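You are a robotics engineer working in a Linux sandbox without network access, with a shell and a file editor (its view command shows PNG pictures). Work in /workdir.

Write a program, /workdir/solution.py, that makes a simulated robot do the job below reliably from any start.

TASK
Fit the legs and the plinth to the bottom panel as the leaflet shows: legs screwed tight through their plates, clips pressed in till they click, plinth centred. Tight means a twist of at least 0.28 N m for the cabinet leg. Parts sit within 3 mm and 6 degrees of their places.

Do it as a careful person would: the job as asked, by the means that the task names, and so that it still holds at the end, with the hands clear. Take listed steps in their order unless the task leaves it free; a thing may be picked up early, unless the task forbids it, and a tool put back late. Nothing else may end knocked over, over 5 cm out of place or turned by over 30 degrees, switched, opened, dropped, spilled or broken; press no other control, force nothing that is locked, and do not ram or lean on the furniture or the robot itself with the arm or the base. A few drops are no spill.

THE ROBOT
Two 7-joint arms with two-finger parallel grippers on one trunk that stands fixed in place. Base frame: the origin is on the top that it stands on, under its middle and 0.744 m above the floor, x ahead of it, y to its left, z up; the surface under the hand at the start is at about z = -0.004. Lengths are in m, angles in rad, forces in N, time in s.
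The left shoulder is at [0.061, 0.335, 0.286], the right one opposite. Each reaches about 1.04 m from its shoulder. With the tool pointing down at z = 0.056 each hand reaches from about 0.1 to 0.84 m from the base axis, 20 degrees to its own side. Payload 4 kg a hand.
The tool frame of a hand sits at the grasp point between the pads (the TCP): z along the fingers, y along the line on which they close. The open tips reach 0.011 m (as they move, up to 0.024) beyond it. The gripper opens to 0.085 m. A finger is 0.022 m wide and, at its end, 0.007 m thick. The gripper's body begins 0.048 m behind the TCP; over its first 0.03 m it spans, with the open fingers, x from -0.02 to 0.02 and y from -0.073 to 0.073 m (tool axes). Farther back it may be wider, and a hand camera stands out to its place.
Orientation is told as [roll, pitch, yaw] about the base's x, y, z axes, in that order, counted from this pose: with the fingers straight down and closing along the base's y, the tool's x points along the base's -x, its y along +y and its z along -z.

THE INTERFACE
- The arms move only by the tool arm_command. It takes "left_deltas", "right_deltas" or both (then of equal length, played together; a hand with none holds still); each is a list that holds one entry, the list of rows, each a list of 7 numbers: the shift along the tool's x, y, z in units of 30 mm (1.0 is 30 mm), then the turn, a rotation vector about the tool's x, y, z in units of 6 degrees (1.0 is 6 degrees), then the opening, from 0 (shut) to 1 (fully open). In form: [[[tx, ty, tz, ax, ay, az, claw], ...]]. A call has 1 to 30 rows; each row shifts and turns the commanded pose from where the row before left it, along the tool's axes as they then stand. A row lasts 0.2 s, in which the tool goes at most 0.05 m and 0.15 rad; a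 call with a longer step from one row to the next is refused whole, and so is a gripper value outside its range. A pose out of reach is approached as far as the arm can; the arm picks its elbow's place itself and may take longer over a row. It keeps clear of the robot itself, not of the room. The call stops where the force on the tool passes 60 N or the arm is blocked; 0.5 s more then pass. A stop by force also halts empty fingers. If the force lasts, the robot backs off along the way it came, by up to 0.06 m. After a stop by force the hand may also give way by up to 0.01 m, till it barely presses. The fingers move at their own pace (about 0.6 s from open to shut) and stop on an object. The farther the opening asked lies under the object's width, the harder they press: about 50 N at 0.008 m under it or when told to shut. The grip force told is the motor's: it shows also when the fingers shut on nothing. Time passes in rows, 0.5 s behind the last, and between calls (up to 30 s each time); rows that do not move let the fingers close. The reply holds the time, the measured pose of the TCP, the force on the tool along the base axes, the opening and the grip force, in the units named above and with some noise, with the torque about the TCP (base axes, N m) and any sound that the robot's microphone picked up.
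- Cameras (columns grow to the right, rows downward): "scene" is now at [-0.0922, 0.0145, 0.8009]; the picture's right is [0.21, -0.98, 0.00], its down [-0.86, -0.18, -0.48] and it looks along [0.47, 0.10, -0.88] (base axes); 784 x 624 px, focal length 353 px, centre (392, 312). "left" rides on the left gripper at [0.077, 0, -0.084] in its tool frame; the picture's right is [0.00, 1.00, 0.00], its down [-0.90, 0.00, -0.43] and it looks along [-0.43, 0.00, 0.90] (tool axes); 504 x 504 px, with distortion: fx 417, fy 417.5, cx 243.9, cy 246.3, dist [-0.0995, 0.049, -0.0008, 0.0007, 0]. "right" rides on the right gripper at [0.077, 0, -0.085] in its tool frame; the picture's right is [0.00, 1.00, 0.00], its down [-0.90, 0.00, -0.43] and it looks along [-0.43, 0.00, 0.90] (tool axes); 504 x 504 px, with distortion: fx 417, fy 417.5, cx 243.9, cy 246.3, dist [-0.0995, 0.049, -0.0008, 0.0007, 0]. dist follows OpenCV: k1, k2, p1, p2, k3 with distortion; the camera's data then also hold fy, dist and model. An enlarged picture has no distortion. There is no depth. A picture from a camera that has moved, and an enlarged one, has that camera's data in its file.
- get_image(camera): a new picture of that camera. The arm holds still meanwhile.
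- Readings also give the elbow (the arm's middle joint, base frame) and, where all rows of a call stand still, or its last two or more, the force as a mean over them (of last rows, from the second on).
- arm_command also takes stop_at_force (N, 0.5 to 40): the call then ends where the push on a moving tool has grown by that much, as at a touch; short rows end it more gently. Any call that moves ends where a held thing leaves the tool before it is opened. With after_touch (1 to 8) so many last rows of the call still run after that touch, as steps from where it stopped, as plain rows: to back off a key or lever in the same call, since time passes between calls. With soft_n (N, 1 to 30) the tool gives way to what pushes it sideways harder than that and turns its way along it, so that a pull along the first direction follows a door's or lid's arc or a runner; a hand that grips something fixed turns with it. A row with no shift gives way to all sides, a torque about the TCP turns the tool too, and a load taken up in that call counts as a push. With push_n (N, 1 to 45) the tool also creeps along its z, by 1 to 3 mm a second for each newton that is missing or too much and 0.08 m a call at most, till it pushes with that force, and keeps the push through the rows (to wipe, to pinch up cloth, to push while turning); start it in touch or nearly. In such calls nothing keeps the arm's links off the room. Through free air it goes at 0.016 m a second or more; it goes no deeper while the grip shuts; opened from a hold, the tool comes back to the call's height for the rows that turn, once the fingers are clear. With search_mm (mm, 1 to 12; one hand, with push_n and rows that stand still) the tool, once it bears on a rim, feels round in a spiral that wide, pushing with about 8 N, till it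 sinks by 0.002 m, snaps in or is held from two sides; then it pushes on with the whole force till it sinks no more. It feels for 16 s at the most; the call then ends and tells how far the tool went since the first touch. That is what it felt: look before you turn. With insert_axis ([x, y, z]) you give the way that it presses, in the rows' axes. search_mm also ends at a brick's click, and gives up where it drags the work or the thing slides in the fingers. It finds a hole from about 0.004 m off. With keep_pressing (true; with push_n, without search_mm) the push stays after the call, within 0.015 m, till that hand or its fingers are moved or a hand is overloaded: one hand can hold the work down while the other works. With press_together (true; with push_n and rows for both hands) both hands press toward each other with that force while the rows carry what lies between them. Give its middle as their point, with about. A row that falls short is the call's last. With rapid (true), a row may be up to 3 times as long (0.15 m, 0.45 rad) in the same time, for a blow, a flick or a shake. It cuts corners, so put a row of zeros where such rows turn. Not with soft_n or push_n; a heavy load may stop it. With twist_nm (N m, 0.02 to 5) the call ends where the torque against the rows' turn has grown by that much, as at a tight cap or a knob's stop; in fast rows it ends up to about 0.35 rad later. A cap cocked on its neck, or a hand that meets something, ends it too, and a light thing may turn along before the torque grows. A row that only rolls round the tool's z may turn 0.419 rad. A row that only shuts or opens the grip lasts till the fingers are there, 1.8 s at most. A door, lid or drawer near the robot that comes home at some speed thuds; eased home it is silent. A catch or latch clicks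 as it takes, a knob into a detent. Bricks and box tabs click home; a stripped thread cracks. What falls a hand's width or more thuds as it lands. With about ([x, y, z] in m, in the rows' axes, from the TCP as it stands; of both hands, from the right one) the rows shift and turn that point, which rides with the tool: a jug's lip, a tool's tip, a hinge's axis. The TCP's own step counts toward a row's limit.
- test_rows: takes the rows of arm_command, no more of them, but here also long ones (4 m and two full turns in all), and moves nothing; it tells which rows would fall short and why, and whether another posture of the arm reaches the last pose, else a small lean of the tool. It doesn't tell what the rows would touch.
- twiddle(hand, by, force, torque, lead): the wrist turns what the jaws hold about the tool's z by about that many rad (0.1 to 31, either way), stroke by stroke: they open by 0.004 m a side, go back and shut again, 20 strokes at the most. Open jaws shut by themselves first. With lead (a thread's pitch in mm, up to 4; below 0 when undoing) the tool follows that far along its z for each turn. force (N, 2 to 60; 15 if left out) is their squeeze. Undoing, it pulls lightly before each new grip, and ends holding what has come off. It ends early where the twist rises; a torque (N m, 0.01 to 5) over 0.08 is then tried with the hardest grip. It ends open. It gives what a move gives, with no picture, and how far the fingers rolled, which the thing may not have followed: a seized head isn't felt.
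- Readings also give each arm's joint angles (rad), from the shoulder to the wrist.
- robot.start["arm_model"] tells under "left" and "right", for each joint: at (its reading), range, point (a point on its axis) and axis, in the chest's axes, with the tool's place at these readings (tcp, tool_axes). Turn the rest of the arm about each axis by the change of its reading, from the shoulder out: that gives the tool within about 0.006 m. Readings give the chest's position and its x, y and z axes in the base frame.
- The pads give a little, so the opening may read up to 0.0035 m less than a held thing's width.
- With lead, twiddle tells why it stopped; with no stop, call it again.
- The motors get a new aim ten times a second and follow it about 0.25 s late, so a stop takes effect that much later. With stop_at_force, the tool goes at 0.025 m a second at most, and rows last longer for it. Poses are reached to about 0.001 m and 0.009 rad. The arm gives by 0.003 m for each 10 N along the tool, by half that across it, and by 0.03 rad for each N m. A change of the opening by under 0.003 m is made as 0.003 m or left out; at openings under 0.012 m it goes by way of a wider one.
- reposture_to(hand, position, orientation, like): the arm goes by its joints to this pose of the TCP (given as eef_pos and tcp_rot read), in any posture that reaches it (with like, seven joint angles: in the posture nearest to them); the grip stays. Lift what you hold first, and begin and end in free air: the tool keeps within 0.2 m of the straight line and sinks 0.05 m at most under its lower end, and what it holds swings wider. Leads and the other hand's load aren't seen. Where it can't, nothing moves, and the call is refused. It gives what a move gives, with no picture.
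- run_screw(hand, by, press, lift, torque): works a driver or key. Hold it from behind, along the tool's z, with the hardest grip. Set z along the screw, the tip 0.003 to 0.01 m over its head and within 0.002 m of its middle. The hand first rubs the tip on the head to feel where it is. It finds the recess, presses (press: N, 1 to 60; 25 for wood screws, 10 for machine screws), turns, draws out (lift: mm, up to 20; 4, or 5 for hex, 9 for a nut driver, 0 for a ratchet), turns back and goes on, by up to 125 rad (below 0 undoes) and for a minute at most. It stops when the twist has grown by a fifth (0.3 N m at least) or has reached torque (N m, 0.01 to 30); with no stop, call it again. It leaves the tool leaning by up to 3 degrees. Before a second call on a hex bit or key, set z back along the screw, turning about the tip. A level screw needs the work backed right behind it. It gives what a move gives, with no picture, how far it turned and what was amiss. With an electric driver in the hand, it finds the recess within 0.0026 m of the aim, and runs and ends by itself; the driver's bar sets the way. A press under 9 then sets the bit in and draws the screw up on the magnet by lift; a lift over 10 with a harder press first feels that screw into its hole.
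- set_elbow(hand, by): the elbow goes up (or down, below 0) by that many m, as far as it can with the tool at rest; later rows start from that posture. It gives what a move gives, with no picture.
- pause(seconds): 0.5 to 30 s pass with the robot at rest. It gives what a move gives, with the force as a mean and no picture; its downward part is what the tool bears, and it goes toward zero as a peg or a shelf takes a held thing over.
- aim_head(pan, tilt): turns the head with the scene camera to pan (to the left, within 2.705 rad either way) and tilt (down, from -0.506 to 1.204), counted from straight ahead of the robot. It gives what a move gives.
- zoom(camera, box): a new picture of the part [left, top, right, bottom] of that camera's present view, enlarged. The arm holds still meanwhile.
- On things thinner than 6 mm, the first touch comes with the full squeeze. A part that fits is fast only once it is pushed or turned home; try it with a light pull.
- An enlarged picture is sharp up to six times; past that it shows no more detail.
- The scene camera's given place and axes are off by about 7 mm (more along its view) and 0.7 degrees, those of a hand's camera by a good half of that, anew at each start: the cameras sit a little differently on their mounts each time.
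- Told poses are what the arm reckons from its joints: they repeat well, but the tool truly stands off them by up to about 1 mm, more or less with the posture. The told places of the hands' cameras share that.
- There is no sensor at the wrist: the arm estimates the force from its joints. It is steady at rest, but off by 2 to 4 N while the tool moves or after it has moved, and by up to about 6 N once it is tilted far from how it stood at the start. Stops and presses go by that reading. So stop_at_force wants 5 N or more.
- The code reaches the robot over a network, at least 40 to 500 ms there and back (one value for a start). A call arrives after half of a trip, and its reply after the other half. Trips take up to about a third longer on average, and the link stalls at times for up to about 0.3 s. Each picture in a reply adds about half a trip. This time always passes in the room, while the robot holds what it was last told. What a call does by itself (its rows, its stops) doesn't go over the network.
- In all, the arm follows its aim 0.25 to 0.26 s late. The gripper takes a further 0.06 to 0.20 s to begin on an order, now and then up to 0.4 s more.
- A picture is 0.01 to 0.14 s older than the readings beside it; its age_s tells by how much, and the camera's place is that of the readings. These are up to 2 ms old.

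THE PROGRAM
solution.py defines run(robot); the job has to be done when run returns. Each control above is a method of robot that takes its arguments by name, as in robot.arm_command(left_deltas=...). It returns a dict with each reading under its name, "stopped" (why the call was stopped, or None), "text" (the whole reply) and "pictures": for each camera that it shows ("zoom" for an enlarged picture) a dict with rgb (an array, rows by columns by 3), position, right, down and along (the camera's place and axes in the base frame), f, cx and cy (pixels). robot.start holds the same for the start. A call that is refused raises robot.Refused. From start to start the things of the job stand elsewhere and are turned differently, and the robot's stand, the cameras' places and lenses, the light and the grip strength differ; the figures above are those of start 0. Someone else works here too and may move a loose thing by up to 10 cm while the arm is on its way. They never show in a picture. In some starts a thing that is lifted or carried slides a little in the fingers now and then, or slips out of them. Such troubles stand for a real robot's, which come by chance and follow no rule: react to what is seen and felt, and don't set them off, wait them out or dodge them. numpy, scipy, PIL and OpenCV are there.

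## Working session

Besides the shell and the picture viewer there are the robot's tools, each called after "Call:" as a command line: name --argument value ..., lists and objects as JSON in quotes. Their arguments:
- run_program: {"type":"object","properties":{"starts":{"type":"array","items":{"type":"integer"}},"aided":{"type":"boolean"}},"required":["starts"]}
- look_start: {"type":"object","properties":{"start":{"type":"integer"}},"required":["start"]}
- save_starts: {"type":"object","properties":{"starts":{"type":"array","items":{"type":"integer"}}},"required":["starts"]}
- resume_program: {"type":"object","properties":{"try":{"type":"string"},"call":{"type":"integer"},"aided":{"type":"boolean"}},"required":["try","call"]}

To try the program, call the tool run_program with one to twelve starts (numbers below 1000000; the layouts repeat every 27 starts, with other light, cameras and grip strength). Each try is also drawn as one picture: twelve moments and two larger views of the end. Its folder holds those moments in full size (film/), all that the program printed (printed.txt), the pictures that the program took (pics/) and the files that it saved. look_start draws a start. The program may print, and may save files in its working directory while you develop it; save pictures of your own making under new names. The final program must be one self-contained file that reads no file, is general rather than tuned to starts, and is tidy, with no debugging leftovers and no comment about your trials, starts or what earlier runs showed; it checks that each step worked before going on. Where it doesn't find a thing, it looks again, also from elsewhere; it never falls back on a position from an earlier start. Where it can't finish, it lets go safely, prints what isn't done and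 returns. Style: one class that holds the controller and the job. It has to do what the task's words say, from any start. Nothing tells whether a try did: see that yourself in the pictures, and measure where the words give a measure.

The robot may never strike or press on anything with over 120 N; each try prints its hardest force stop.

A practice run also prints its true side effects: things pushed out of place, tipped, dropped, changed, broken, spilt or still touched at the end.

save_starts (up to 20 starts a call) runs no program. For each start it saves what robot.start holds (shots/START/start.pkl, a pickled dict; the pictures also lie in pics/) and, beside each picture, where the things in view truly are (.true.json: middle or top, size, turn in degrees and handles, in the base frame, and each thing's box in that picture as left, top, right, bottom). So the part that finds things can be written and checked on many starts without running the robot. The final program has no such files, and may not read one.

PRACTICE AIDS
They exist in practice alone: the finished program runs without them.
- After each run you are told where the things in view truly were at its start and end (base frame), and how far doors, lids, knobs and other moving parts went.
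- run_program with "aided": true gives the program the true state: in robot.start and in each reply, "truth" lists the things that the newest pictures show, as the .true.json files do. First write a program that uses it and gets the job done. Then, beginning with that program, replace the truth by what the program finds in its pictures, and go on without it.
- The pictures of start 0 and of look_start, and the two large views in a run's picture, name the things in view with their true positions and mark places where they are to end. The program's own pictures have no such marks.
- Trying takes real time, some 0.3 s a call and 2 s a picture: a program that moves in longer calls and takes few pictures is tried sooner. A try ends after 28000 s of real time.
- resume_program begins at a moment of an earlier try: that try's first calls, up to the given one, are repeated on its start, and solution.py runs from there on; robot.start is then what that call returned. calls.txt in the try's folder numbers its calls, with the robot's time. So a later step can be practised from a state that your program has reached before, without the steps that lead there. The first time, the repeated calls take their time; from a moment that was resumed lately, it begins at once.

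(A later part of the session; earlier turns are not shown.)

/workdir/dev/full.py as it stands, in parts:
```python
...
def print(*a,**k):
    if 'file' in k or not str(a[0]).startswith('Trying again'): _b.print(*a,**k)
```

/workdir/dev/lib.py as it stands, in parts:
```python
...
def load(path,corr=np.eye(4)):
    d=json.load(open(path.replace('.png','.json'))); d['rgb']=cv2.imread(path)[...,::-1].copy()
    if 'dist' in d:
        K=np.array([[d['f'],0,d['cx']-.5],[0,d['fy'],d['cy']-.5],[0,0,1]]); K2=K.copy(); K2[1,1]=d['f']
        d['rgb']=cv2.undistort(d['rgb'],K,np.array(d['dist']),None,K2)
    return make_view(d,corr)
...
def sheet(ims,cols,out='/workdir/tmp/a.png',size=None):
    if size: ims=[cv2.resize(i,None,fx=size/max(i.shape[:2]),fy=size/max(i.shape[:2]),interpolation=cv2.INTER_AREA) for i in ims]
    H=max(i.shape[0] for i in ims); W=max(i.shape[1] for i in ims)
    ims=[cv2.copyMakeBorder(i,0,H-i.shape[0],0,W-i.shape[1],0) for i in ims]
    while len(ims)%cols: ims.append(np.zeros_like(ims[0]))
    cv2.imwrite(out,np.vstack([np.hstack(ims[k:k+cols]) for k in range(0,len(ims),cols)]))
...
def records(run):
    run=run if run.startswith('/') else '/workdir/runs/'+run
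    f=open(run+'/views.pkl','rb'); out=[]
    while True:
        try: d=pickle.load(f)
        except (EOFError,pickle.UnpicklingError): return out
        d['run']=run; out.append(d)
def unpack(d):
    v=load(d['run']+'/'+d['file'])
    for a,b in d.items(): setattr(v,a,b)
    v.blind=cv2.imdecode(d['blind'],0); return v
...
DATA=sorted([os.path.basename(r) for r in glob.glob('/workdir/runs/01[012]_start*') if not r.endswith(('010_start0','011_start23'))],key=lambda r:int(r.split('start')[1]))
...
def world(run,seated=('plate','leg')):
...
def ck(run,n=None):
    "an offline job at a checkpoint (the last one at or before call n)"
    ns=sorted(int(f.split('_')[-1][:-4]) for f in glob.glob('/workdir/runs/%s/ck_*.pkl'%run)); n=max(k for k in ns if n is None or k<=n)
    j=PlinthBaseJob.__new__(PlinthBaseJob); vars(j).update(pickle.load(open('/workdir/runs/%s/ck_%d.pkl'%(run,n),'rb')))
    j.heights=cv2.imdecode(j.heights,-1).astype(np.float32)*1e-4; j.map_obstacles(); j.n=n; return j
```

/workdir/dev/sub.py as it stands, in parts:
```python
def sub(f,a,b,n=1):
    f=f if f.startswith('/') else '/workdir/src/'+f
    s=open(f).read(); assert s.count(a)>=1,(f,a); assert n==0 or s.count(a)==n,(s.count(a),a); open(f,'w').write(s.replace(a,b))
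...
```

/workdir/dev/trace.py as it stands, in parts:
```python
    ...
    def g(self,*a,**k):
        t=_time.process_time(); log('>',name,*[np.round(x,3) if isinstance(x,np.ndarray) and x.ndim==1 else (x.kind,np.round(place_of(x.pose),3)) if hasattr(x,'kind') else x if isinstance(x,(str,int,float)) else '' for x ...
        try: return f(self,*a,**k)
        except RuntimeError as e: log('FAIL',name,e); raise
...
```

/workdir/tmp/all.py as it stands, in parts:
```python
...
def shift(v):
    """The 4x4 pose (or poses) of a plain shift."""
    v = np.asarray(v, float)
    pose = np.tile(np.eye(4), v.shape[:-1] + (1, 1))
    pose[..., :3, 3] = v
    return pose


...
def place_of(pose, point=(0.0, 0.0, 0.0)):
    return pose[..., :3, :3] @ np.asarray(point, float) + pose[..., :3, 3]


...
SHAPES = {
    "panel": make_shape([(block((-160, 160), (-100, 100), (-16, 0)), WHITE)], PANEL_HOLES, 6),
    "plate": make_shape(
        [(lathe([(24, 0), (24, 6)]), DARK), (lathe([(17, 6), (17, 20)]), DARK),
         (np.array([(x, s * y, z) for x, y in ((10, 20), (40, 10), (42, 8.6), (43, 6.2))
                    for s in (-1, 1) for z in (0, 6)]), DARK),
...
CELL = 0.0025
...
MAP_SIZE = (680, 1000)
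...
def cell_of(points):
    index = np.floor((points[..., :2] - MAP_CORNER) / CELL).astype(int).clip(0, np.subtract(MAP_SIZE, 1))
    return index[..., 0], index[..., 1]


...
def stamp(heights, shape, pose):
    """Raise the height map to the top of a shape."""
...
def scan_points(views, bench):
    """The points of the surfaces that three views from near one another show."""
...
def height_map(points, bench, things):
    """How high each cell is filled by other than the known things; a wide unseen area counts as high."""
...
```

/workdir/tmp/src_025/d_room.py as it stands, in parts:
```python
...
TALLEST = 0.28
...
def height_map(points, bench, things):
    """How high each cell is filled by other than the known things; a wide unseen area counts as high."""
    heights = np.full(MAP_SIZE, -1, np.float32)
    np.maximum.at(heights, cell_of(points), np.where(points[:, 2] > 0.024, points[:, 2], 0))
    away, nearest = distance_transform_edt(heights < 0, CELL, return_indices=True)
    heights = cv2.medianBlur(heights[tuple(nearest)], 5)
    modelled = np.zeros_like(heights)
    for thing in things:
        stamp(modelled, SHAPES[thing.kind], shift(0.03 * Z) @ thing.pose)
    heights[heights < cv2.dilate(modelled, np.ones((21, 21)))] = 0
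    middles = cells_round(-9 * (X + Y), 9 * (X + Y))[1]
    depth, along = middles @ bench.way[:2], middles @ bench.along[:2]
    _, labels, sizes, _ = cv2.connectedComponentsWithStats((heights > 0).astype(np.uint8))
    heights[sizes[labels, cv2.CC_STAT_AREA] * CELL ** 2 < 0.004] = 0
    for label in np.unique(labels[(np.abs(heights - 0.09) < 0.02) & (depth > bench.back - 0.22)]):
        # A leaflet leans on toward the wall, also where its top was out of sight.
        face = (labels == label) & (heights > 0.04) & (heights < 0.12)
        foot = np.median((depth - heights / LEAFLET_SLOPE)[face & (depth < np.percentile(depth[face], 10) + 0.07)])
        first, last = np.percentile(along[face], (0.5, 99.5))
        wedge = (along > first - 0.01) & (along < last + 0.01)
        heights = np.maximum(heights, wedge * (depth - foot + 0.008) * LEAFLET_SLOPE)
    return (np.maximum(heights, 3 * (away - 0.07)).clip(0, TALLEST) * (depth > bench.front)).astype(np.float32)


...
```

```bash
cd /workdir && cat dev/lib.py dev/full.py dev/trace.py dev/sub.py ev.sh; cat src/e_arm.py
```

```text
import glob,json,pickle,sys,time,os
_S=''.join(open(_f).read() for _f in sorted(glob.glob('/workdir/src/*.py'))); open('/workdir/tmp/all.py','w').write(_S)
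exec(compile(_S,'/workdir/tmp/all.py','exec'))
np.set_printoptions(precision=4,suppress=True,linewidth=170)
def load(path,corr=np.eye(4)):
    d=json.load(open(path.replace('.png','.json'))); d['rgb']=cv2.imread(path)[...,::-1].copy()
    if 'dist' in d:
        K=np.array([[d['f'],0,d['cx']-.5],[0,d['fy'],d['cy']-.5],[0,0,1]]); K2=K.copy(); K2[1,1]=d['f']
        d['rgb']=cv2.undistort(d['rgb'],K,np.array(d['dist']),None,K2)
    return make_view(d,corr)
def draw(view,items,k=1):
    im=cv2.resize(np.ascontiguousarray(view.rgb[...,::-1]),None,fx=k,fy=k,interpolation=cv2.INTER_CUBIC)
    for shape,pose in items:
        idx,px,n,o=drawn_edges(shape,pose,view)
        for p,oo in zip(px,o): cv2.circle(im,tuple(int(v) for v in np.round(((p+.5)*k-.5)*16)),14,(0,255,0) if oo else (255,255,0),-1,cv2.LINE_AA,4)
    return im
def sheet(ims,cols,out='/workdir/tmp/a.png',size=None):
    if size: ims=[cv2.resize(i,None,fx=size/max(i.shape[:2]),fy=size/max(i.shape[:2]),interpolation=cv2.INTER_AREA) for i in ims]
    H=max(i.shape[0] for i in ims); W=max(i.shape[1] for i in ims)
    ims=[cv2.copyMakeBorder(i,0,H-i.shape[0],0,W-i.shape[1],0) for i in ims]
    while len(ims)%cols: ims.append(np.zeros_like(ims[0]))
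    cv2.imwrite(out,np.vstack([np.hstack(ims[k:k+cols]) for k in range(0,len(ims),cols)]))
def show(T): return 'p=%s r=%s'%(np.round(place_of(T)*1e3,2),np.round(np.degrees(turn_of(T)),2))
M0=shift([0.0767,-0.0005,-0.0833]); M0[:3,:3]=np.c_[[0,1,0],unit(np.array([-0.9025,0,-0.4307])),unit(np.array([-0.4307,0,0.9025]))]
def records(run):
    run=run if run.startswith('/') else '/workdir/runs/'+run
    f=open(run+'/views.pkl','rb'); out=[]
    while True:
        try: d=pickle.load(f)
        except (EOFError,pickle.UnpicklingError): return out
        d['run']=run; out.append(d)
def unpack(d):
    v=load(d['run']+'/'+d['file'])
    for a,b in d.items(): setattr(v,a,b)
    v.blind=cv2.imdecode(d['blind'],0); return v
def offline(d):
    "a job object in the state of a recorded view"
    s=int(d['run'].split('start')[-1])%27
    j=PlinthBaseJob(SimpleNamespace(start=pickle.load(open(f'/workdir/shots/{s}/start.pkl','rb'))))
    j.state.update(d['state']); j.bench=d['bench']; j.top=d['top']; j.mount=d['mount']; j.told_mount=d['told']
    j.things=[SimpleNamespace(**p) for p in d['parts']]; j.held={h:(SimpleNamespace(**x) if x else None) for h,x in d['held'].items()}
    return j
KIND={'bottom panel':'panel','leg plate':'plate','cabinet leg':'leg','plinth clip':'clip','plinth board':'plinth'}
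def centre_of(kind): c=SHAPES[kind].corners; return (c.min(0)+c.max(0))/2
def upright_truth(t): k=KIND[t['name']]; return shift(t['centre'])@turn(Z,np.radians(t['yaw']))@shift(-centre_of(k))
DATA=sorted([os.path.basename(r) for r in glob.glob('/workdir/runs/01[012]_start*') if not r.endswith(('010_start0','011_start23'))],key=lambda r:int(r.split('start')[1]))
def scans_of(run):
    R=records(run)[9:]; S=[[unpack(d) for d in R[i:i+3]] for i in range(0,len(R)-2,3)]
    return [s for s in S if s[0].pose[2,3]>0.36],[s for s in S if s[0].pose[2,3]<=0.36],R[0]['bench'],all_truth(run)
def map_image(H,bench,u,truth=(),k=330):
    g=np.moveaxis(np.mgrid[0:int(0.8*k),0:int(1.5*k)],0,-1)/k
    P=(bench.back-g[...,:1])*bench.way+(u+0.75-g[...,1:])*bench.along
    im=cv2.applyColorMap((np.sqrt(H[cell_of(P)].clip(0)/0.28)*255).astype(np.uint8),cv2.COLORMAP_TURBO)
    for t in truth:
        c=np.array(t['centre'])
        if KIND.get(t['name']) in('plate','leg','clip'): cv2.circle(im,(int((u+0.75-c@bench.along)*k),int((bench.back-c@bench.way)*k)),3,(255,255,255),1)
    return im
def all_truth(run):
    tr=pickle.load(open('/workdir/runs/'+run+'/truth.pkl','rb')) if os.path.exists('/workdir/runs/'+run+'/truth.pkl') else []
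    for f in glob.glob('/workdir/shots/%d/pics/*.true.json'%(int(run.split('start')[1])%27)): tr+=json.load(open(f))['things']
    return list({(t['name'],tuple(t['centre'])):t for t in tr if 'centre' in t}.values())
def world(run,seated=('plate','leg')):
    "an offline job with the recorded stock, the given kinds already in their seats"
    import copy
    if '_W' not in globals(): globals()['_W']=pickle.load(open('/workdir/tmp/worlds.pkl','rb'))
    j=offline(records(run)[9]); j.things,j.heights,j.top=copy.deepcopy(_W[run]); j.panel=j.things[0]
    j.top=[x for x in all_truth(run) if x['name']=='bottom panel'][0]['foot_top_z'][0]; j.panel.pose[2,3]=j.top+0.016
    for kind in RESTING:
        for p in sorted(j.loose(kind),key=lambda p:-p.merit)[len(SEATS[kind]):]: j.forget(p)
    for p in j.things:
        if p.kind in RESTING:
            if p.kind=='leg': p.pose=rolled_level(p.pose)
            sunk=j.top-apply(p.pose,SHAPES[p.kind].corners)[:,2].min(); p.pose=shift(sunk*(sunk>-0.006)*Z)@p.pose
    for kind in seated:
        for p,s in zip(j.loose(kind),SEATS[kind]): p.seat=s; p.fast=True
    j.move_panel(j.panel.pose); return j
def top_view(j,k=400,label=''):
    H=j.heights.copy()
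    for p in j.things: stamp(H,SHAPES[p.kind],shift(-j.top*Z)@p.pose)
    b=j.bench; u=place_of(j.panel.pose)@b.along
    im=map_image(H,b,u,(),k); at=lambda c:(int((u+0.75-c@b.along)*k),int((b.back-c@b.way)*k))
    for a in j.arm.values(): cv2.circle(im,at(a.points[0]),int(0.05*k),(255,255,255),-1)
    cv2.circle(im,at(0*X),int(0.05*k),(128,128,128),-1)
    for c in apply(j.panel.pose,CLIP_SEATS): cv2.circle(im,at(c),4,(0,0,255),-1)
    for p in j.loose('clip'): cv2.arrowedLine(im,at(middle(p)),at(middle(p)+0.06*p.pose[:3,2]),(0,0,255),2,tipLength=0.3)
    cv2.putText(im,label,(4,20),0,0.7,(255,255,255),2); return im
def why_not(j,hand,tool,width,play):
    near=length(place_of(tool,-0.31*Z)-j.arm[hand].points[1])
    if tool[2,2]>-0.3 or abs(tool[2,1])>0.53: return ' '
    balls=np.vstack([hand_balls(width+2*play),hand_balls(width)[FINGER_TIPS]]); balls[:,3]+=0.004*(balls[:,3]>0.01)
    B=carried_balls(balls,tool[None])
    if field_gap(j.field,B-[0,0,j.top,0]).min()<0: return 't'
    if ball_gap(B,MAST_BALLS)[0]<0: return 'm'
    if j.room_gap(B)[0]<0: return '_' if (B[0,:,2]-B[0,:,3]).min()<j.top+0.001 else 'w'
    if j.hand_gap(balls,tool[None])[0]<0: return 'c'
    if near>0.73: return 'f'
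    if near<0.23: return 'n'
    path=np.stack([lifted(tool,HOVER),tool])[None]
    c=j.best_posture(hand,path)[1][0]
    if c<np.inf: return str(min(int(c),9))
    a,room=solve_posture(j.arm[hand],np.repeat(path[0],5,0),np.tile(SWINGS,2)); room=room.reshape(2,5).min(0)
    if room.max()<0.03: return 'j'
    return 'a'
def ck(run,n=None):
    "an offline job at a checkpoint (the last one at or before call n)"
    ns=sorted(int(f.split('_')[-1][:-4]) for f in glob.glob('/workdir/runs/%s/ck_*.pkl'%run)); n=max(k for k in ns if n is None or k<=n)
    j=PlinthBaseJob.__new__(PlinthBaseJob); vars(j).update(pickle.load(open('/workdir/runs/%s/ck_%d.pkl'%(run,n),'rb')))
    j.heights=cv2.imdecode(j.heights,-1).astype(np.float32)*1e-4; j.map_obstacles(); j.n=n; return j
def run(robot):
    j=PlinthBaseJob(robot); j.work(); checkpoint(j,'end'); evaluate(j)
import builtins as _b
def print(*a,**k):
    if 'file' in k or not str(a[0]).startswith('Trying again'): _b.print(*a,**k)


# ======== dev tracing
import time as _time, pickle as _pickle
np.set_printoptions(precision=4,suppress=True,linewidth=170)
def show(T): return 'p=(%.1f %.1f %.1f) r=(%.1f %.1f %.1f)'%(*place_of(T)*1e3,*np.degrees(turn_of(T)))
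_LOG=open('trace.txt','w',buffering=1); _T0=_time.time(); _VIEWS=open('views.pkl','wb'); _N=[0]
def log(*a): print(*a,file=_LOG)
_call=PlinthBaseJob.call
def _traced(self,name,**k):
    t=_time.time(); c0=self.state.get('clock')
    h=k.get('hand') or ('left' if 'left_deltas' in k else 'right' if 'right_deltas' in k else None)
    q0=self.posture(h) if h else None
    try: r=_call(self,name,**k)
    except RuntimeError as e: log('   REFUSED',name,e,{a:np.round(b,3) if isinstance(b,list) else b for a,b in k.items() if 'deltas' not in a}); raise
    _N[0]+=1
    if h and name!='test_rows':
        extra={a:b for a,b in k.items() if 'deltas' not in a and a not in('hand','position','orientation','like')}
        if 'like' in k: extra='dq %.2f off %.2f q %s'%(np.abs(q0-k['like']).max(),np.abs(self.posture(h)-k['like']).max(),np.round(self.posture(h),2))
        news={a:b for a,b in r.items() if not a.startswith(('left','right','chest','head','hardest','stops so')) and a not in('text','pictures','truth','clock','stopped')}
        log('   #%d t=%.1f(+%.1f) real %.0f(+%.1f)'%(_N[0],r['clock'],r['clock']-c0,_time.time()-_T0,_time.time()-t),name[:9],h[0],'p',r[h+'_eef_pos'],'F',r[h+'_force'],'T',r[h+'_wrist_torque'],'w',r[h+'_opening'],r[h+'_grasp_force'],extra or '',('STOP '+r['stopped']) if r['stopped'] else '',news or '')
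    return r
PlinthBaseJob.call=_traced
_look=PlinthBaseJob.look; _NV=[0]
def _tlook(self,camera,*a,**k):
    v=_look(self,camera,*a,**k); import sys,glob
    v.n=_NV[0]; _NV[0]+=1
    d={a:b for a,b in vars(v).items() if a not in('colour','rgb','blind','soft')}
    d.update(blind=cv2.imencode('.png',v.blind)[1],file=max(glob.glob('pics/*_zoom.png'),key=lambda f:int(f[5:].split('_')[0])),camera=camera,why=[n for n in (sys._getframe(i).f_code.co_name for i in (1,2,3,4)) if n not in('_l2','_tlook','<listcomp>','<genexpr>')][0],truth=self.state.get('truth'),
             state={a:b for a,b in self.state.items() if a.startswith(('left_','right_','clock'))},bench=self.bench,top=self.top,mount=dict(self.mount),told=dict(self.told_mount),
             parts=[dict(vars(p)) for p in self.things],held={h:(dict(vars(x)) if x else None) for h,x in self.held.items()})
    _pickle.dump(d,_VIEWS); _VIEWS.flush()
    log('   view',v.n,camera,d['why'],d['file'])
    return v
PlinthBaseJob.look=_tlook
def _watch(name):
    f=getattr(PlinthBaseJob,name)
    def g(self,*a,**k):
        t=_time.process_time(); log('>',name,*[np.round(x,3) if isinstance(x,np.ndarray) and x.ndim==1 else (x.kind,np.round(place_of(x.pose),3)) if hasattr(x,'kind') else x if isinstance(x,(str,int,float)) else '' for x in a])
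        try: return f(self,*a,**k)
        except RuntimeError as e: log('FAIL',name,e); raise
    setattr(PlinthBaseJob,name,g)
for _n in ('scan','make_room','inspect','pick','set_down','tighten','insert','press','centre','review','search','recover','plan_pick','advance','deliver','hand_over','stand_clear','shift_panel'):
    if hasattr(PlinthBaseJob,_n): _watch(_n)
def checkpoint(j,tag=''):
    d={a:b for a,b in vars(j).items() if a not in('robot','field','first','state')}
    d['first']={c:SimpleNamespace(pose=v.pose,f=v.f,centre=v.centre,size=v.size) for c,v in j.first.items()}
    d['state']={a:b for a,b in j.state.items() if a!='pictures'}; d['heights']=cv2.imencode('.png',(j.heights*1e4).astype(np.uint16))[1]
    _pickle.dump(d,open('ck_%d.pkl'%_N[0],'wb')); log('CHECKPOINT',_N[0],tag)
def restore(robot,run,n):
    j=PlinthBaseJob.__new__(PlinthBaseJob); vars(j).update(_pickle.load(open('/workdir/runs/%s/ck_%d.pkl'%(run,n),'rb')))
    j.heights=cv2.imdecode(j.heights,-1).astype(np.float32)*1e-4
    j.robot=robot; j.state.update(robot.start); j.map_obstacles(); _N[0]=n
    return j
def evaluate(j):
    tr=j.state.get('truth')
    if not tr: return
    P=[t for t in tr if t['name']=='bottom panel']
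    if not P: return print('EVAL no panel in view')
    P=P[0]; T=shift(P['centre'])@turn(Z,np.radians(P['yaw']))@shift(0.008*Z)
    if T[:3,0]@j.panel.pose[:3,0]<0: T=T@turn(Z,np.pi)
    out=''
    for name,kind in (('leg plate','plate'),('cabinet leg','leg'),('plinth clip','clip'),('plinth board','plinth')):
        C=np.array([t['centre'] for t in tr if t['name']==name] or [(9,9,9)]); C=apply(inverse(T),C)
        E=np.array([min(C-place_of(s,middle_of(SHAPES[kind])),key=length) for s in SEATS[kind]])*1e3
        out+=' %s xy%.1f z%.0f'%(kind,length(E[:,:2]).max(),np.abs(E[:,2]).max())
    print('EVAL',out); log('EVAL',out)
def sub(f,a,b,n=1):
    f=f if f.startswith('/') else '/workdir/src/'+f
    s=open(f).read(); assert s.count(a)>=1,(f,a); assert n==0 or s.count(a)==n,(s.count(a),a); open(f,'w').write(s.replace(a,b))
def redef(f,name,new):
    "replace a whole def (top-level or method) by new text"
    import re
    f=f if f.startswith('/') else '/workdir/src/'+f
    L=open(f).read().split('\n')
    i=[k for k,l in enumerate(L) if re.match(r'\s*def '+name+r'\(',l)]; assert len(i)==1,(name,i); i=i[0]
    ind=len(L[i])-len(L[i].lstrip()); j=i+1
    while j<len(L) and (not L[j].strip() or len(L[j])-len(L[j].lstrip())>ind): j+=1
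    while not L[j-1].strip(): j-=1
    new=new.strip('\n')
    if not new:
        while j<len(L) and not L[j].strip(): j+=1
    open(f,'w').write('\n'.join(L[:i]+(new.split('\n') if new else [])+L[j:]))
#!/bin/bash
# one line per step of a run
grep -h "^CHECKPOINT\|^pick plan\|^deliver\|^FAIL advance\|^FAIL recover\|^> set_down\|^> hand_over\|^> insert\|^> tighten\|^> press\|^> centre\|^> search\|^> review\|^> inspect\|^seen\|^off\|^twist\|^EVAL\|^> nudge\|^> shift" $(ls -d /workdir/runs/$1 | head -1)/trace.txt | sed -E "s/^> inspect \('([a-z]*)', array\(\[ *([-0-9.]*) *, *([-0-9.]*).*/@\2,\3/; s/^seen [a-z]* p=\([^)]*\) r=\([^)]*\) ([0-9.]*) ([-0-9.]*).*/\1\/\2/; s/^pick plan (.)[a-z]* ([0-9.]*) of ([0-9.]*).*/pick \1 \2\/\3/; s/^deliver ([0-9inf]*)[.0-9]* ([0-9inf]*)[.0-9]* ([0-9None]*).*/[\1 \2 \3]/; s/^off p=\(([^)]*)\).*/(\1)/; s/^twist ([0-9.]* [a-z]* [0-9.]*).*/\1/; s/^> ([a-z_]*).*/\1/; s/^FAIL [a-z]* /!! /; s/^CHECKPOINT ([0-9]*) (.*)/#\1 \2/" | cut -c1-60 | paste -sd' ' | sed 's/ #/\n/g'


# ---------------------------------------------------------------- the arms

FULL_OPENING = 0.085
FINGER_TIPS = [0, 2, 24, 26]


def other_hand(hand):
    return HANDS[hand == "left"]


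def make_arm(model, chest):
    """The arm's joint axes and tool pose with all joints at zero, where it stands straight up."""
    pose, points, axes = chest, [], []
    for at, point, axis in zip(model["at"], np.array(model["point"]), unit(np.array(model["axis"]))):
        points.append(place_of(pose, point))
        axes.append(pose[:3, :3] @ axis)
        pose = pose @ shift(point) @ turn(axis, -at) @ shift(-point)
    tool = shift(model["tcp"])
    tool[:3, :3] = Rotation.from_matrix(np.transpose(model["tool_axes"])).as_matrix()
    low, high = np.transpose(model["range"])
    return SimpleNamespace(points=np.array(points), axes=np.array(axes), tool=pose @ tool, low=low, high=high,
                           sense=np.sign(np.sum(axes, 1)))


def forward(arm, angles):
    """For postures (n, 7): the joints' places (n, 7, 3) and the tool's poses (n, 4, 4)."""
    pose, places = np.tile(np.eye(4), (len(angles), 1, 1)), []
    for point, axis, angle in zip(arm.points, arm.axes, np.transpose(angles)):
        places.append(place_of(pose, point))
        pose = pose @ (shift(point) @ turn(axis, angle) @ shift(-point))
    return np.stack(places, 1), pose @ arm.tool


def solve_posture(arm, poses, swing):
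    """Postures for tool poses (n, 4, 4), the elbow swung aside from its top by swing; and their room to the limits."""
    shoulder, elbow, wrist = arm.points[[1, 3, 5], 2]
    upper, fore = elbow - shoulder, wrist - elbow
    span = place_of(poses, (0, 0, wrist - arm.tool[2, 3])) - [*arm.points[0, :2], shoulder]
    far, way = length(span), unit(span)
    bend = np.arccos(((far ** 2 - upper ** 2 - fore ** 2) / (2 * upper * fore)).clip(-1, 1))
    rise = np.arctan2(fore * np.sin(bend), upper + fore * np.cos(bend))[:, None]
    top = unit(Z - way * way[:, 2:])
    swing = np.broadcast_to(swing, far.shape)[:, None]
    up = np.cos(rise) * way + np.sin(rise) * (np.cos(swing) * top + np.sin(swing) * np.cross(way, top))
    out = span - upper * up
    lean = np.where(((out - up * (out * up).sum(1, keepdims=True))[:, :2] * up[:, :2]).sum(1) >= 0, 1, -1)
    q1, q2 = heading(up * lean[:, None]), lean * np.arccos(up[:, 2].clip(-1, 1))
    frame = (turn(Z, q1) @ turn(Y, q2))[:, :3, :3]
    q3 = heading(np.einsum("nji,nj->ni", frame, out))
    frame = frame @ (turn(Z, q3) @ turn(Y, bend))[:, :3, :3]
    rest = np.swapaxes(frame, 1, 2) @ poses[:, :3, :3] @ arm.tool[:3, :3].T
    flip = np.where(np.abs(heading(rest[:, :, 2])) < 2.0, 1, -1)
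    q5, q6 = heading(rest[:, :, 2] * flip[:, None]), flip * np.arccos(rest[:, 2, 2].clip(-1, 1))
    q7 = np.arctan2(flip * rest[:, 2, 1], -flip * rest[:, 2, 0])
    angles = np.stack([q1, q2, q3, bend, q5, q6, q7], 1) * arm.sense
    return angles, np.minimum(np.minimum(angles - arm.low, arm.high - angles).min(1), bend - 0.2)


def hand_balls(opening):
    """Balls (x, y, z, radius) in the tool's frame that fill the fingers, the gripper, its cameras and the wrist."""
    y, z = opening * 500, finger_reach(opening) * 1e3
    half = [(x, y + 3.3, z - back, 4) for x, back in ((-6, 4), (0, 4), (6, 4), (-7.3, 9), (7.3, 9), (-7.3, 15),
                                                      (7.3, 15), (-7.3, 23), (7.3, 23), (-7.3, 32), (7.3, 32))]
    half += [(0, y + 7, z - 19, 7.5), (0, y + 8, z - 29, 9)]
    half += [(x, y + 11, z - 46, 13) for x in (-7, 7)] + [(x, y / 2 + 12, z / 2 - 57, 14) for x in (-7, 7)]
    half += [(0, y + 20, z - 53, 11), (0, 0.6 * y + 40, z / 2 - 57, 12), (0, 0.3 * y + 53, -76, 16), (0, 42, -88, 20)]
    half += [(0, 20, -75, 26), (81, 10, -92, 27), (58, 25, -168, 28)]
    middle = [(0, 0, -105, 39), (0, 0, -135, 42), (45, 0, -120, 25), (0, 0, -170, 48), (0, 0, -215, 48),
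              (0, 0, -260, 52), (0, 0, -310, 62)]
    return np.vstack([half, np.multiply(half, [1, -1, 1, 1]), middle]) * 1e-3


def carried_balls(balls, poses):
    centres = apply(poses, balls[:, :3])
    return np.concatenate([centres, np.broadcast_to(balls[:, 3:], centres.shape[:-1] + (1,))], -1)


def link_balls(places):
    """Balls (n, m, 4) that fill the upper arm and the forearm."""
    balls = []
    for a, b, parts in ((1, 3, ((0.2, 62), (0.4, 52), (0.6, 52), (0.8, 62), (1, 75))),
                        (3, 5, ((0.2, 62), (0.4, 52), (0.6, 48), (0.8, 52)))):
        for share, radius in parts:
            balls.append(np.c_[places[:, a] + share * (places[:, b] - places[:, a]), np.full(len(places), radius * 1e-3)])
    return np.stack(balls, 1)


def column_balls(arm, above=0.0):
    """Balls that fill the column on which the arm stands, and so much room above it."""
    x, y, top = *arm.points[0, :2], arm.points[1, 2]
    return np.array([(x, y, z, 0.052) for z in np.arange(0, top - 0.05, 0.03)]
                    + [(x, y, top + z, 0.072) for z in np.arange(0, above + 0.01, 0.05)])


MAST_BALLS = np.vstack([np.linspace((-0.015, 0, 0.12, 0.035), (-0.19, 0, 0.75, 0.06), 20),
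                        [(0, 0, 0.015, 0.055), (0.035, 0, 0.07, 0.04), (-0.04, 0, 0.08, 0.05), (-0.1, 0, 0.8, 0.15)]])
# The room round the fingers that the robot itself keeps free of its columns.
GUARD_BALLS = np.array([(0, y, -0.03, 0.047) for y in (-0.035, 0.035)])


def ball_gap(balls, others):
    """The least gap between each set of balls (n, m, 4) and the other balls (k, 4)."""
    flat = balls.reshape(-1, 4)
    square = (flat[:, :3] ** 2).sum(1)[:, None] - 2 * flat[:, :3] @ others[:, :3].T + (others[:, :3] ** 2).sum(1)
    return ((np.sqrt(square.clip(0)) - others[:, 3]).min(1) - flat[:, 3]).reshape(balls.shape[:2]).min(1)
```

```bash
cd /workdir && cat src/b_shapes.py; cat dev/t13.py dev/t30.py
```

```text
# ---------------------------------------------------------------- shapes (drawn in mm)

def lathe(profile, at=(0, 0), sides=40):
    """The corners of a round body with the given (radius, z) profile."""
    a = np.arange(sides) * 2 * np.pi / sides
    return np.vstack([np.c_[at[0] + r * np.cos(a), at[1] + r * np.sin(a), np.full(sides, z)] for r, z in profile])


def block(xs, ys, zs):
    return np.array(list(itertools.product(xs, ys, zs)), float)


def inside(solids, points):
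    found = np.zeros(len(points), bool)
    for planes in solids:
        found |= (points @ planes[:, :3].T + planes[:, 3]).max(1) < 0
    return found


def crossed(solids, points, target):
    """Which of the lines from the points to the target pass through one of the convex solids."""
    found = np.zeros(len(points), bool)
    for planes in solids:
        start = points @ planes[:, :3].T + planes[:, 3] + 5e-5
        rate = (target - points) @ planes[:, :3].T
        at = -start / np.where(np.abs(rate) < 1e-12, 1e-12, rate)
        found |= np.where(rate < -1e-12, at, 0).max(1).clip(0) < np.where(rate < -1e-12, 1, at).min(1).clip(None, 1)
    return found


def make_shape(pieces, holes=(), spacing=2.0):
    """A model of convex pieces [(corners, colour)] and holes [(x, y, z, radius, +-1)], with points on its edges."""
    hulls = [ConvexHull(corners * 1e-3) for corners, _ in pieces]
    solids = [np.unique(hull.equations.round(7), axis=0) for hull in hulls]
    rows = []
    for hull in hulls:
        for i, neighbours in enumerate(hull.neighbors):
            for j in neighbours[neighbours > i]:
                n1, n2 = hull.equations[i, :3], hull.equations[j, :3]
                if n1 @ n2 < 0.9999:
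                    a, b = hull.points[np.intersect1d(hull.simplices[i], hull.simplices[j])]
                    count = max(1, round(length(b - a) * 1e3 / spacing))
                    rows += [(a + (b - a) * (k + 0.5) / count, (b - a) / count, n1, n2) for k in range(count)]
    rows = np.array(rows)
    point, n1, n2 = rows[:, 0], rows[:, 2], rows[:, 3]
    filled = sum(inside(solids, point + 2e-4 * way).astype(int) for way in (n1 + n2, n1 - 0.9 * n2, n2 - 0.9 * n1))
    rows = list(rows[filled % 2 == 0])
    for x, y, z, radius, side in holes:
        for a in np.arange(16) * np.pi / 8:
            out = np.array([np.cos(a), np.sin(a), 0.0]) * radius * 1e-3
            rows.append(np.array([np.array([x, y, z]) * 1e-3 + out, np.cross(Z, out) * np.pi / 8, side * Z, side * Z]))
    rows = np.array(rows)
    random = np.random.default_rng(0)
    faces = np.concatenate([hull.points[hull.simplices] for hull in hulls])
    area = length(np.cross(faces[:, 1] - faces[:, 0], faces[:, 2] - faces[:, 0]))
    pick = random.choice(len(faces), 300, p=area / area.sum())
    skin = np.einsum("nk,nkj->nj", random.dirichlet([1, 1, 1], len(pick)), faces[pick])
    outward = np.concatenate([hull.equations[:, :3] for hull in hulls])[pick]
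    colour = np.concatenate([np.full(len(hull.simplices), c) for hull, (_, c) in zip(hulls, pieces)])[pick]
    return SimpleNamespace(
        solids=solids, pieces=[hull.points[hull.vertices] for hull in hulls],
        corners=np.vstack([hull.points[hull.vertices] for hull in hulls]),
        edge=rows[:, 0], along=rows[:, 1], n1=rows[:, 2], n2=rows[:, 3],
        sharp=~((0.8 < (rows[:, 2] * rows[:, 3]).sum(1)) & ((rows[:, 2] * rows[:, 3]).sum(1) < 0.9999)),
        skin=skin, outward=outward, colour=colour)


DARK, RED, METAL, WHITE, GREY, WOOD = range(6)
SOCKETS = np.array([(x, y, 0) for x in (-112, 112) for y in (-50, 50)]) * 1e-3
CLIP_SEATS = np.array([(x, -88, 0) for x in (-50, 50)]) * 1e-3
PANEL_HOLES = ([(x * 1e3, y * 1e3, 0, 8, 1) for x, y, _ in SOCKETS]
               + [(x * 1e3 + np.sign(x) * 34, y * 1e3, 0, 3.5, 1) for x, y, _ in SOCKETS]
               + [(x * 1e3 + side, y * 1e3, 0, 3.5, 1) for x, y, _ in CLIP_SEATS for side in (-11, 11)])

# Each part's origin lies on the face that bears when it is fitted; its z then points up.
SHAPES = {
    "panel": make_shape([(block((-160, 160), (-100, 100), (-16, 0)), WHITE)], PANEL_HOLES, 6),
    "plate": make_shape(
        [(lathe([(24, 0), (24, 6)]), DARK), (lathe([(17, 6), (17, 20)]), DARK),
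         (np.array([(x, s * y, z) for x, y in ((10, 20), (40, 10), (42, 8.6), (43, 6.2))
                    for s in (-1, 1) for z in (0, 6)]), DARK),
         (lathe([(6, -8), (7.5, -6.5), (7.5, 0)], sides=20), DARK),
         (lathe([(2, -8), (3, -6.5), (3, 0)], (34, 0), 12), DARK)],
        [(0, 0, 20, 4.6, 1), (0, 0, -8, 4.6, -1)]),
    "leg": make_shape(
        [(lathe([(3, -32), (3.9, -31), (3.9, 0)], sides=16), METAL), (lathe([(15, 0), (15, 48)]), METAL),
         (lathe([(20.7, 48), (20.7, 64)]), DARK)]),
    "clip": make_shape(
        [(block((-16.9, 16.9), ys, zs), RED)
         for ys, zs in (((-9.35, 9.35), (0.15, 4)), ((5.65, 9.35), (4, 23.85)), ((-9.35, -5.65), (4, 23.85)))]
        + [(lathe([(1.8, -7), (3, -5), (3, 0)], (x, 0), 12), RED) for x in (-11, 11)]),
    "plinth": make_shape([(block((-150, 150), (-5, 5), (0, 76)), GREY)], spacing=5),
    "rest": make_shape([(block((-100, 100), (-18, 18), (-6, 20)), WOOD)], spacing=5),
    "plate holder": make_shape([(block((-100, 100), (-110, 110), (-14, 0)), WOOD)], spacing=6),
    "leg holder": make_shape([(block((-75, 75), (-75, 75), (-40, 0)), WOOD)], spacing=6),
    "column foot": make_shape([(block((-52, 52), (-52, 52), (0, 12)), DARK)], spacing=6),
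}


def ends_of(shape):
    """The shape with only those edges that tell where it is along its x."""
    across = np.abs(shape.along[:, 0]) < 1e-6
    edges = {name: getattr(shape, name)[across] for name in ("edge", "along", "n1", "n2", "sharp")}
    return SimpleNamespace(**{**vars(shape), **edges})


def make_pads(opening):
    """The two finger pads in the tool's frame."""
    tip = finger_reach(opening) * 1e3
    arc = [(6 + 5 * np.cos(a), tip - 5 + 5 * np.sin(a)) for a in np.linspace(0, np.pi / 2, 6)] + [(11, tip - 37.5)]
    return make_shape([(np.array([(s * x, side * (opening * 500 + y), z) for x, z in arc for s in (-1, 1)
                                  for y in (0, 6.5)]), DARK) for side in (-1, 1)])


def finger_reach(opening):
    """How far the finger tips stand beyond the TCP: the pads swing on links of 57 mm."""
    return np.sqrt(0.0572 ** 2 - (opening / 2 - 0.0053) ** 2) - 0.0326


def finger_blocks(opening):
    """Corners of blocks in the tool's frame that hold the fingers, as far as the hand's camera sees them."""
    y, z = opening * 500, finger_reach(opening) * 1e3
    blocks = [block((-11.3, 11.3), (y - 0.4, y + 7), (z - 38, z)), block((-8, 8), (y + 5, y + 15), (z - 45, z - 9)),
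              np.vstack([block((-20, 20), (y - 0.5, y + 22), (z - 50, z - 37)), block((-20, 20), (5, 70), (-75,))])]
    return [corners * [1, side, 1] * 1e-3 for corners in blocks for side in (-1, 1)]
# offline planning of given kinds: t13.py kinds layouts...
exec(open('dev/lib.py').read())
LINE=[]
log=lambda *a:LINE.append(' '.join(map(str,a)))
kinds=sys.argv[1].split(','); K=list(SEATS)
for run in DATA:
    if (len(sys.argv)>2 and run.split('start')[1] not in sys.argv[2:]): continue
    j=world(run,K[:K.index(kinds[0])]); line=run[9:]; t=time.time(); j.see_held=lambda h:None
    j.panel.home=j.panel.pose; j.panel.tries=0
    if j.working_room(j.panel.pose)<CRAMPED:
        k=world(run,['plate']); k.panel.home=k.panel.pose; m=k.plan_panel_shift()
        if m is not None: line+=' SHIFT %.3f>%.3f c%.1f'%(j.working_room(j.panel.pose),j.working_room(m@j.panel.pose),k.plan_touch(k.seated('plate'),GRASPS['plate'],0.005,m).cost); j.move_panel(m@j.panel.pose)
    def setq(h,q): j.state[h+'_joint angles']=list(q)
    def put(pl,tag):
        global line; p=j.held[pl.hand]; j.held[pl.hand]=None; p.pose=pl.goal; j.things.append(p); setq(pl.hand,pl.over); line+='%s%.1f'%(tag,pl.cost)
        if tag=='=': p.seat=inverse(j.panel.pose)@pl.goal; line+='/%.0f'%np.degrees(np.arccos(-(pl.goal@pl.grasp)[2,2]))
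    def ho(pl):
        global line; g=other_hand(pl.hand); p=j.held[g]; j.held={g:None,pl.hand:p}; p.pose=inverse(pl.settled); p.final=pl.final; j.state[pl.hand+'_opening']=pl.width; setq(g,pl.offer); setq(pl.hand,pl.over); line+='H%.1f'%pl.cost
    j.insert=lambda pl:put(pl,'='); j.set_down=lambda pl:put(pl,'_'); j.hand_over=ho
    for kind in kinds:
        line+=' |'
        parts=sorted(j.loose(kind),key=lambda p:-p.merit)[:len(SEATS[kind])]; fails=0
        while parts and fails<len(parts):
            p=parts.pop(0); line+=' '
            for k in range(8):
                if p.seat is not None: break
                if any(j.held.values()):
                    try: j.deliver('left' if j.held['left'] else 'right'); continue
                    except RuntimeError as e: line+=str(e); j.held=dict.fromkeys(HANDS); break
                try: pl=j.plan_pick(p)
                except RuntimeError: line+='NONE%s'%np.round(middle(p)[:2],2); parts.append(p); fails+=1; break
                line+='%s%s'%(pl.hand[0],LINE[-1].split()[3]+LINE[-1].split()[6]); fails=0; j.forget(p); j.held[pl.hand]=p; p.pose=inverse(pl.settled); p.final=pl.final; p.share=1; j.state[pl.hand+'_opening']=pl.width; setq(pl.hand,pl.over)
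        for p,s in zip(parts,j.free_seats(kind)): p.seat=s
        j.move_panel(j.panel.pose)
        for p in j.seated(kind):
            try:
                if kind=='leg': s,h=j.plan_tightening(p); line+=' T%s/%s%.1f/%.0f'%(LINE[-1].split()[1],s.hand[0],s.arc,np.degrees(turn_of(s.grasp@FINGERS_DOWN)[1]))
                if kind=='clip': s=j.plan_touch([p],PRESSES,0); line+=' P%.1f'%s.cost
            except RuntimeError: line+=' NOFAST'
    print(line,round(time.time()-t),flush=True)
exec(open('dev/lib.py').read()); log=lambda *a:None
run=[r for r in DATA if r.endswith('start'+sys.argv[1])][0]
self=world(run,['plate']); self.panel.home=self.panel.pose
now, shape = self.panel.pose, SHAPES["panel"]
steps = grid(0.0451, 0.0451, 0.0851, step=0.005)
ways = np.array([now @ shift(share * steps * [1, 1, 0]) @ turn(Z, 5 * share * steps[:, 2]) for share in (0, 0.5, 1)])
self.map_obstacles(self.panel, *self.seated("plate"))
gaps = self.field[..., 0][cell_of(apply(ways, shape.edge[shape.edge[:, 2] < -0.015][::2]))]
free = (gaps >= gaps[0].clip(0, 12)).all((0, 2)) & (length(place_of(ways[2] - self.panel.home)) < 0.0451)
room=self.working_room(ways[2]); idx=[i for i in np.argsort(-room) if free[i]][:45]
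j=world(run); G=GRASPS['clip']
for i in idx:
    j.move_panel(ways[2,i]); j.map_obstacles(); c=j.grasp_table('clip',j.panel.pose@j.free_seats('clip'),G.final,0.003)
    print(np.round(steps[i]*[1e3,1e3,5*57.3]),'%.3f'%room[i],c.min(2).round(1).tolist(),np.round(place_of(j.panel.pose@SEATS['clip'])[:,:2],3).tolist())
```

```bash
cd /workdir && export OMP_NUM_THREADS=1 && cat dev/t35.py; ls -la tmp/*.pkl; grep -l worlds dev/*.py; cat > dev/t41.py <<'E'
# cache survey points of recorded runs
exec(open('dev/lib.py').read()); log=lambda *a:None
out={}
runs=[os.path.basename(r) for r in sorted(glob.glob('runs/02[345]_start*'))]+DATA
for run in runs[int(sys.argv[1])::2]:
    try: R=records(run)
    except Exception as e: print(run,e); continue
    R=[d for d in R if d['why']=='scan']; S=[]
    for i in range(0,len(R)-2,3):
        if R[i]['parts']: break
        if R[i]['pose'][2,3]>0.36: S.append([unpack(d) for d in R[i:i+3]])
    if not S: continue
    b=R[0]['bench']; pts=np.vstack([scan_points(s,b) for s in S]).astype(np.float32)
    if run in DATA: j=world(run,())
    else:
        ns=sorted(int(f.split('_')[-1][:-4]) for f in glob.glob('/workdir/runs/%s/ck_*.pkl'%run))
        if len(ns)<2: continue
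        j=ck(run,ns[1])
    out[run]=(pts,b,j.things,j.top); print(run,len(S),flush=True)
pickle.dump(out,open('tmp/pts%s.pkl'%sys.argv[1],'wb'))
E
(python3 dev/t41.py 0 & python3 dev/t41.py 1; wait) | paste -sd' '
```

```text
# offline take_stock on recorded surveys
exec(open('dev/lib.py').read()); log=lambda *a:None
if len(sys.argv)>2: exec(''.join(open(f).read() for f in sorted(glob.glob(sys.argv[2]+'/*.py'))))
runs=DATA+[os.path.basename(r) for r in sorted(glob.glob('runs/02[03]_*')) if len(glob.glob(r+'/ck_*'))>3]
for run in runs[int(sys.argv[1])::2]:
    R=records(run)[9:]; S=[]
    for i in range(0,len(R)-2,3):
        if R[i]['parts'] or R[i]['pose'][2,3]<0.36: break
        S.append([unpack(d) for d in R[i:i+3]])
    j=offline(R[0]); j.survey=lambda *a:iter(S); t=time.time(); j.take_stock(); t=time.time()-t
    T={}
    for x in all_truth(run)*(run in DATA)+[x for d in R[:3*len(S)] for x in d['truth'] or []]:
        if KIND.get(x['name']) in RESTING and 'centre' in x and all(length(np.array(x['centre'])-c)>0.012 for c in T): T[tuple(x['centre'])]=KIND[x['name']]
    P=[p for p in j.things if p.kind in RESTING]; out=[]; good=[]
    for c,k in T.items():
        p=min([p for p in P if p.kind==k],key=lambda p:length(middle(p)-c),default=None)
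        if p is None or length(middle(p)-c)>0.025: out.append('MISS %s %s'%(k,c[:2]))
        else:
            P=[q for q in P if q is not p]; good.append(p)
            if length(middle(p)-c)>0.008 or p.merit<0.7: out.append('%s %.2f/%.2f e%.0f'%(k,p.share,p.merit,length(middle(p)-c)*1e3))
    print(run[1:3]+run[9:],len(T),'t%.0f'%t,' '.join(out),'| false',' '.join('%s%.2f/%.2f'%(p.kind[0],p.share,p.merit) for p in P),flush=True)
-rw-r--r-- 1 agent agent 46255293 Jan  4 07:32 tmp/boards.pkl
-rw-r--r-- 1 agent agent 46297508 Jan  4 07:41 tmp/worlds.pkl
dev/lib.py
dev/t12.py
dev/t14.py
dev/t15.py
023_start1 6 023_start0 6 023_start25 7 023_start3 7 023_start6 6 023_start7 7 023_start8 6 025_start32 8 025_start31 5 025_start38 7 025_start37 7 025_start41 6 025_start40 7 011_start0 6 025_start42 7 011_start4 6 012_start2 7 011_start9 8 011_start5 6 011_start12 6 012_start14 6 011_start16 5 011_start15 8 011_start18 6 012_start23 8 011_start20 5 011_start22 5 011_start24 6
```

```bash
cd /workdir && export OMP_NUM_THREADS=1 && cat > dev/t42.py <<'E'
exec(open('dev/lib.py').read()); log=lambda *a:None
D={**pickle.load(open('tmp/pts0.pkl','rb')),**pickle.load(open('tmp/pts1.pkl','rb'))}
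ims=[]
for run in sys.argv[1:]:
    pts,b,things,top=D[run]
    H=height_map(pts-top*Z,b,things); u=place_of(things[0].pose)@b.along
    h=np.full(MAP_SIZE,-1,np.float32); h[cell_of(pts)]=0; away=distance_transform_edt(h<0,CELL)
    k=250; g=np.moveaxis(np.mgrid[0:int(0.8*k),0:int(2.2*k)],0,-1)/k
    P=(b.back-g[...,:1])*b.way+(u+1.1-g[...,1:])*b.along
    for t in things: stamp(H,SHAPES[t.kind],shift(-top*Z)@t.pose)
    im=cv2.applyColorMap((np.sqrt(H[cell_of(P)].clip(0)/0.28)*255).astype(np.uint8),cv2.COLORMAP_TURBO)
    a=away[cell_of(P)]; im[(a>0.008)&(a<0.013)]=255
    for c in ((0.061,0.335,0),(0.061,-0.335,0),(0,0,0)): c=np.array(c); cv2.circle(im,(int((u+1.1-c@b.along)*k),int((b.back-c@b.way)*k)),12,(128,128,128),-1)
    cv2.putText(im,run[9:],(4,190),0,0.7,(255,255,255),2); ims.append(cv2.copyMakeBorder(im,2,2,2,2,0))
sheet(ims,3)
E
python3 dev/t42.py 025_start31 025_start32 025_start37 025_start38 025_start40 025_start41 025_start42 023_start0 023_start1 023_start3 023_start7 012_start23 011_start20 011_start22 011_start16
```

```text
(no output)
```

View /workdir/tmp/a.png

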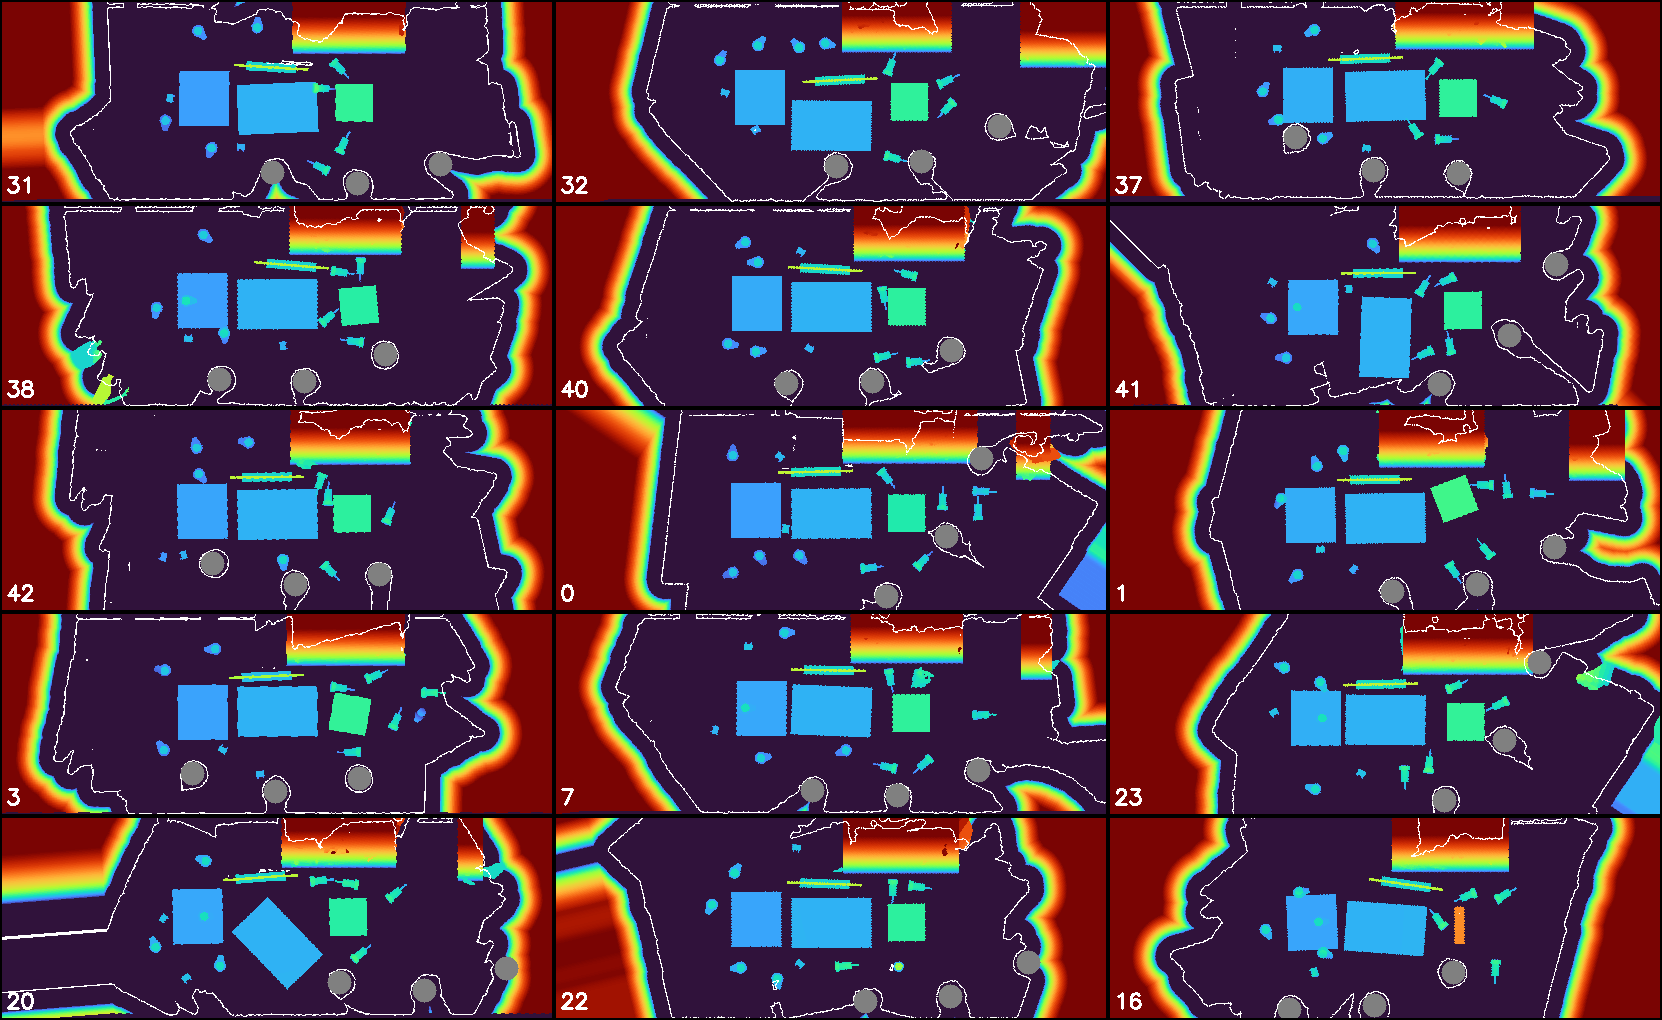

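```bash
cd /workdir && export OMP_NUM_THREADS=1 && python3 - <<'E'
exec(open('dev/sub.py').read())
sub('d_room.py','''    return (np.maximum(heights, 3 * (away - 0.07))''','''    beside_unseen = distance_transform_edt((away < 0.08) | (depth > bench.back - 0.08), CELL) < 0.105
    heights[beside_unseen & (depth > bench.back - 0.3)] = TALLEST
    return (np.maximum(heights, 3 * (away - 0.07))''')
E
python3 dev/t42.py 025_start31 025_start32 025_start41 023_start0 023_start1 012_start23 011_start20 011_start22 011_start16 012_start14 011_start24 011_start4
```

```text
(no output)
```

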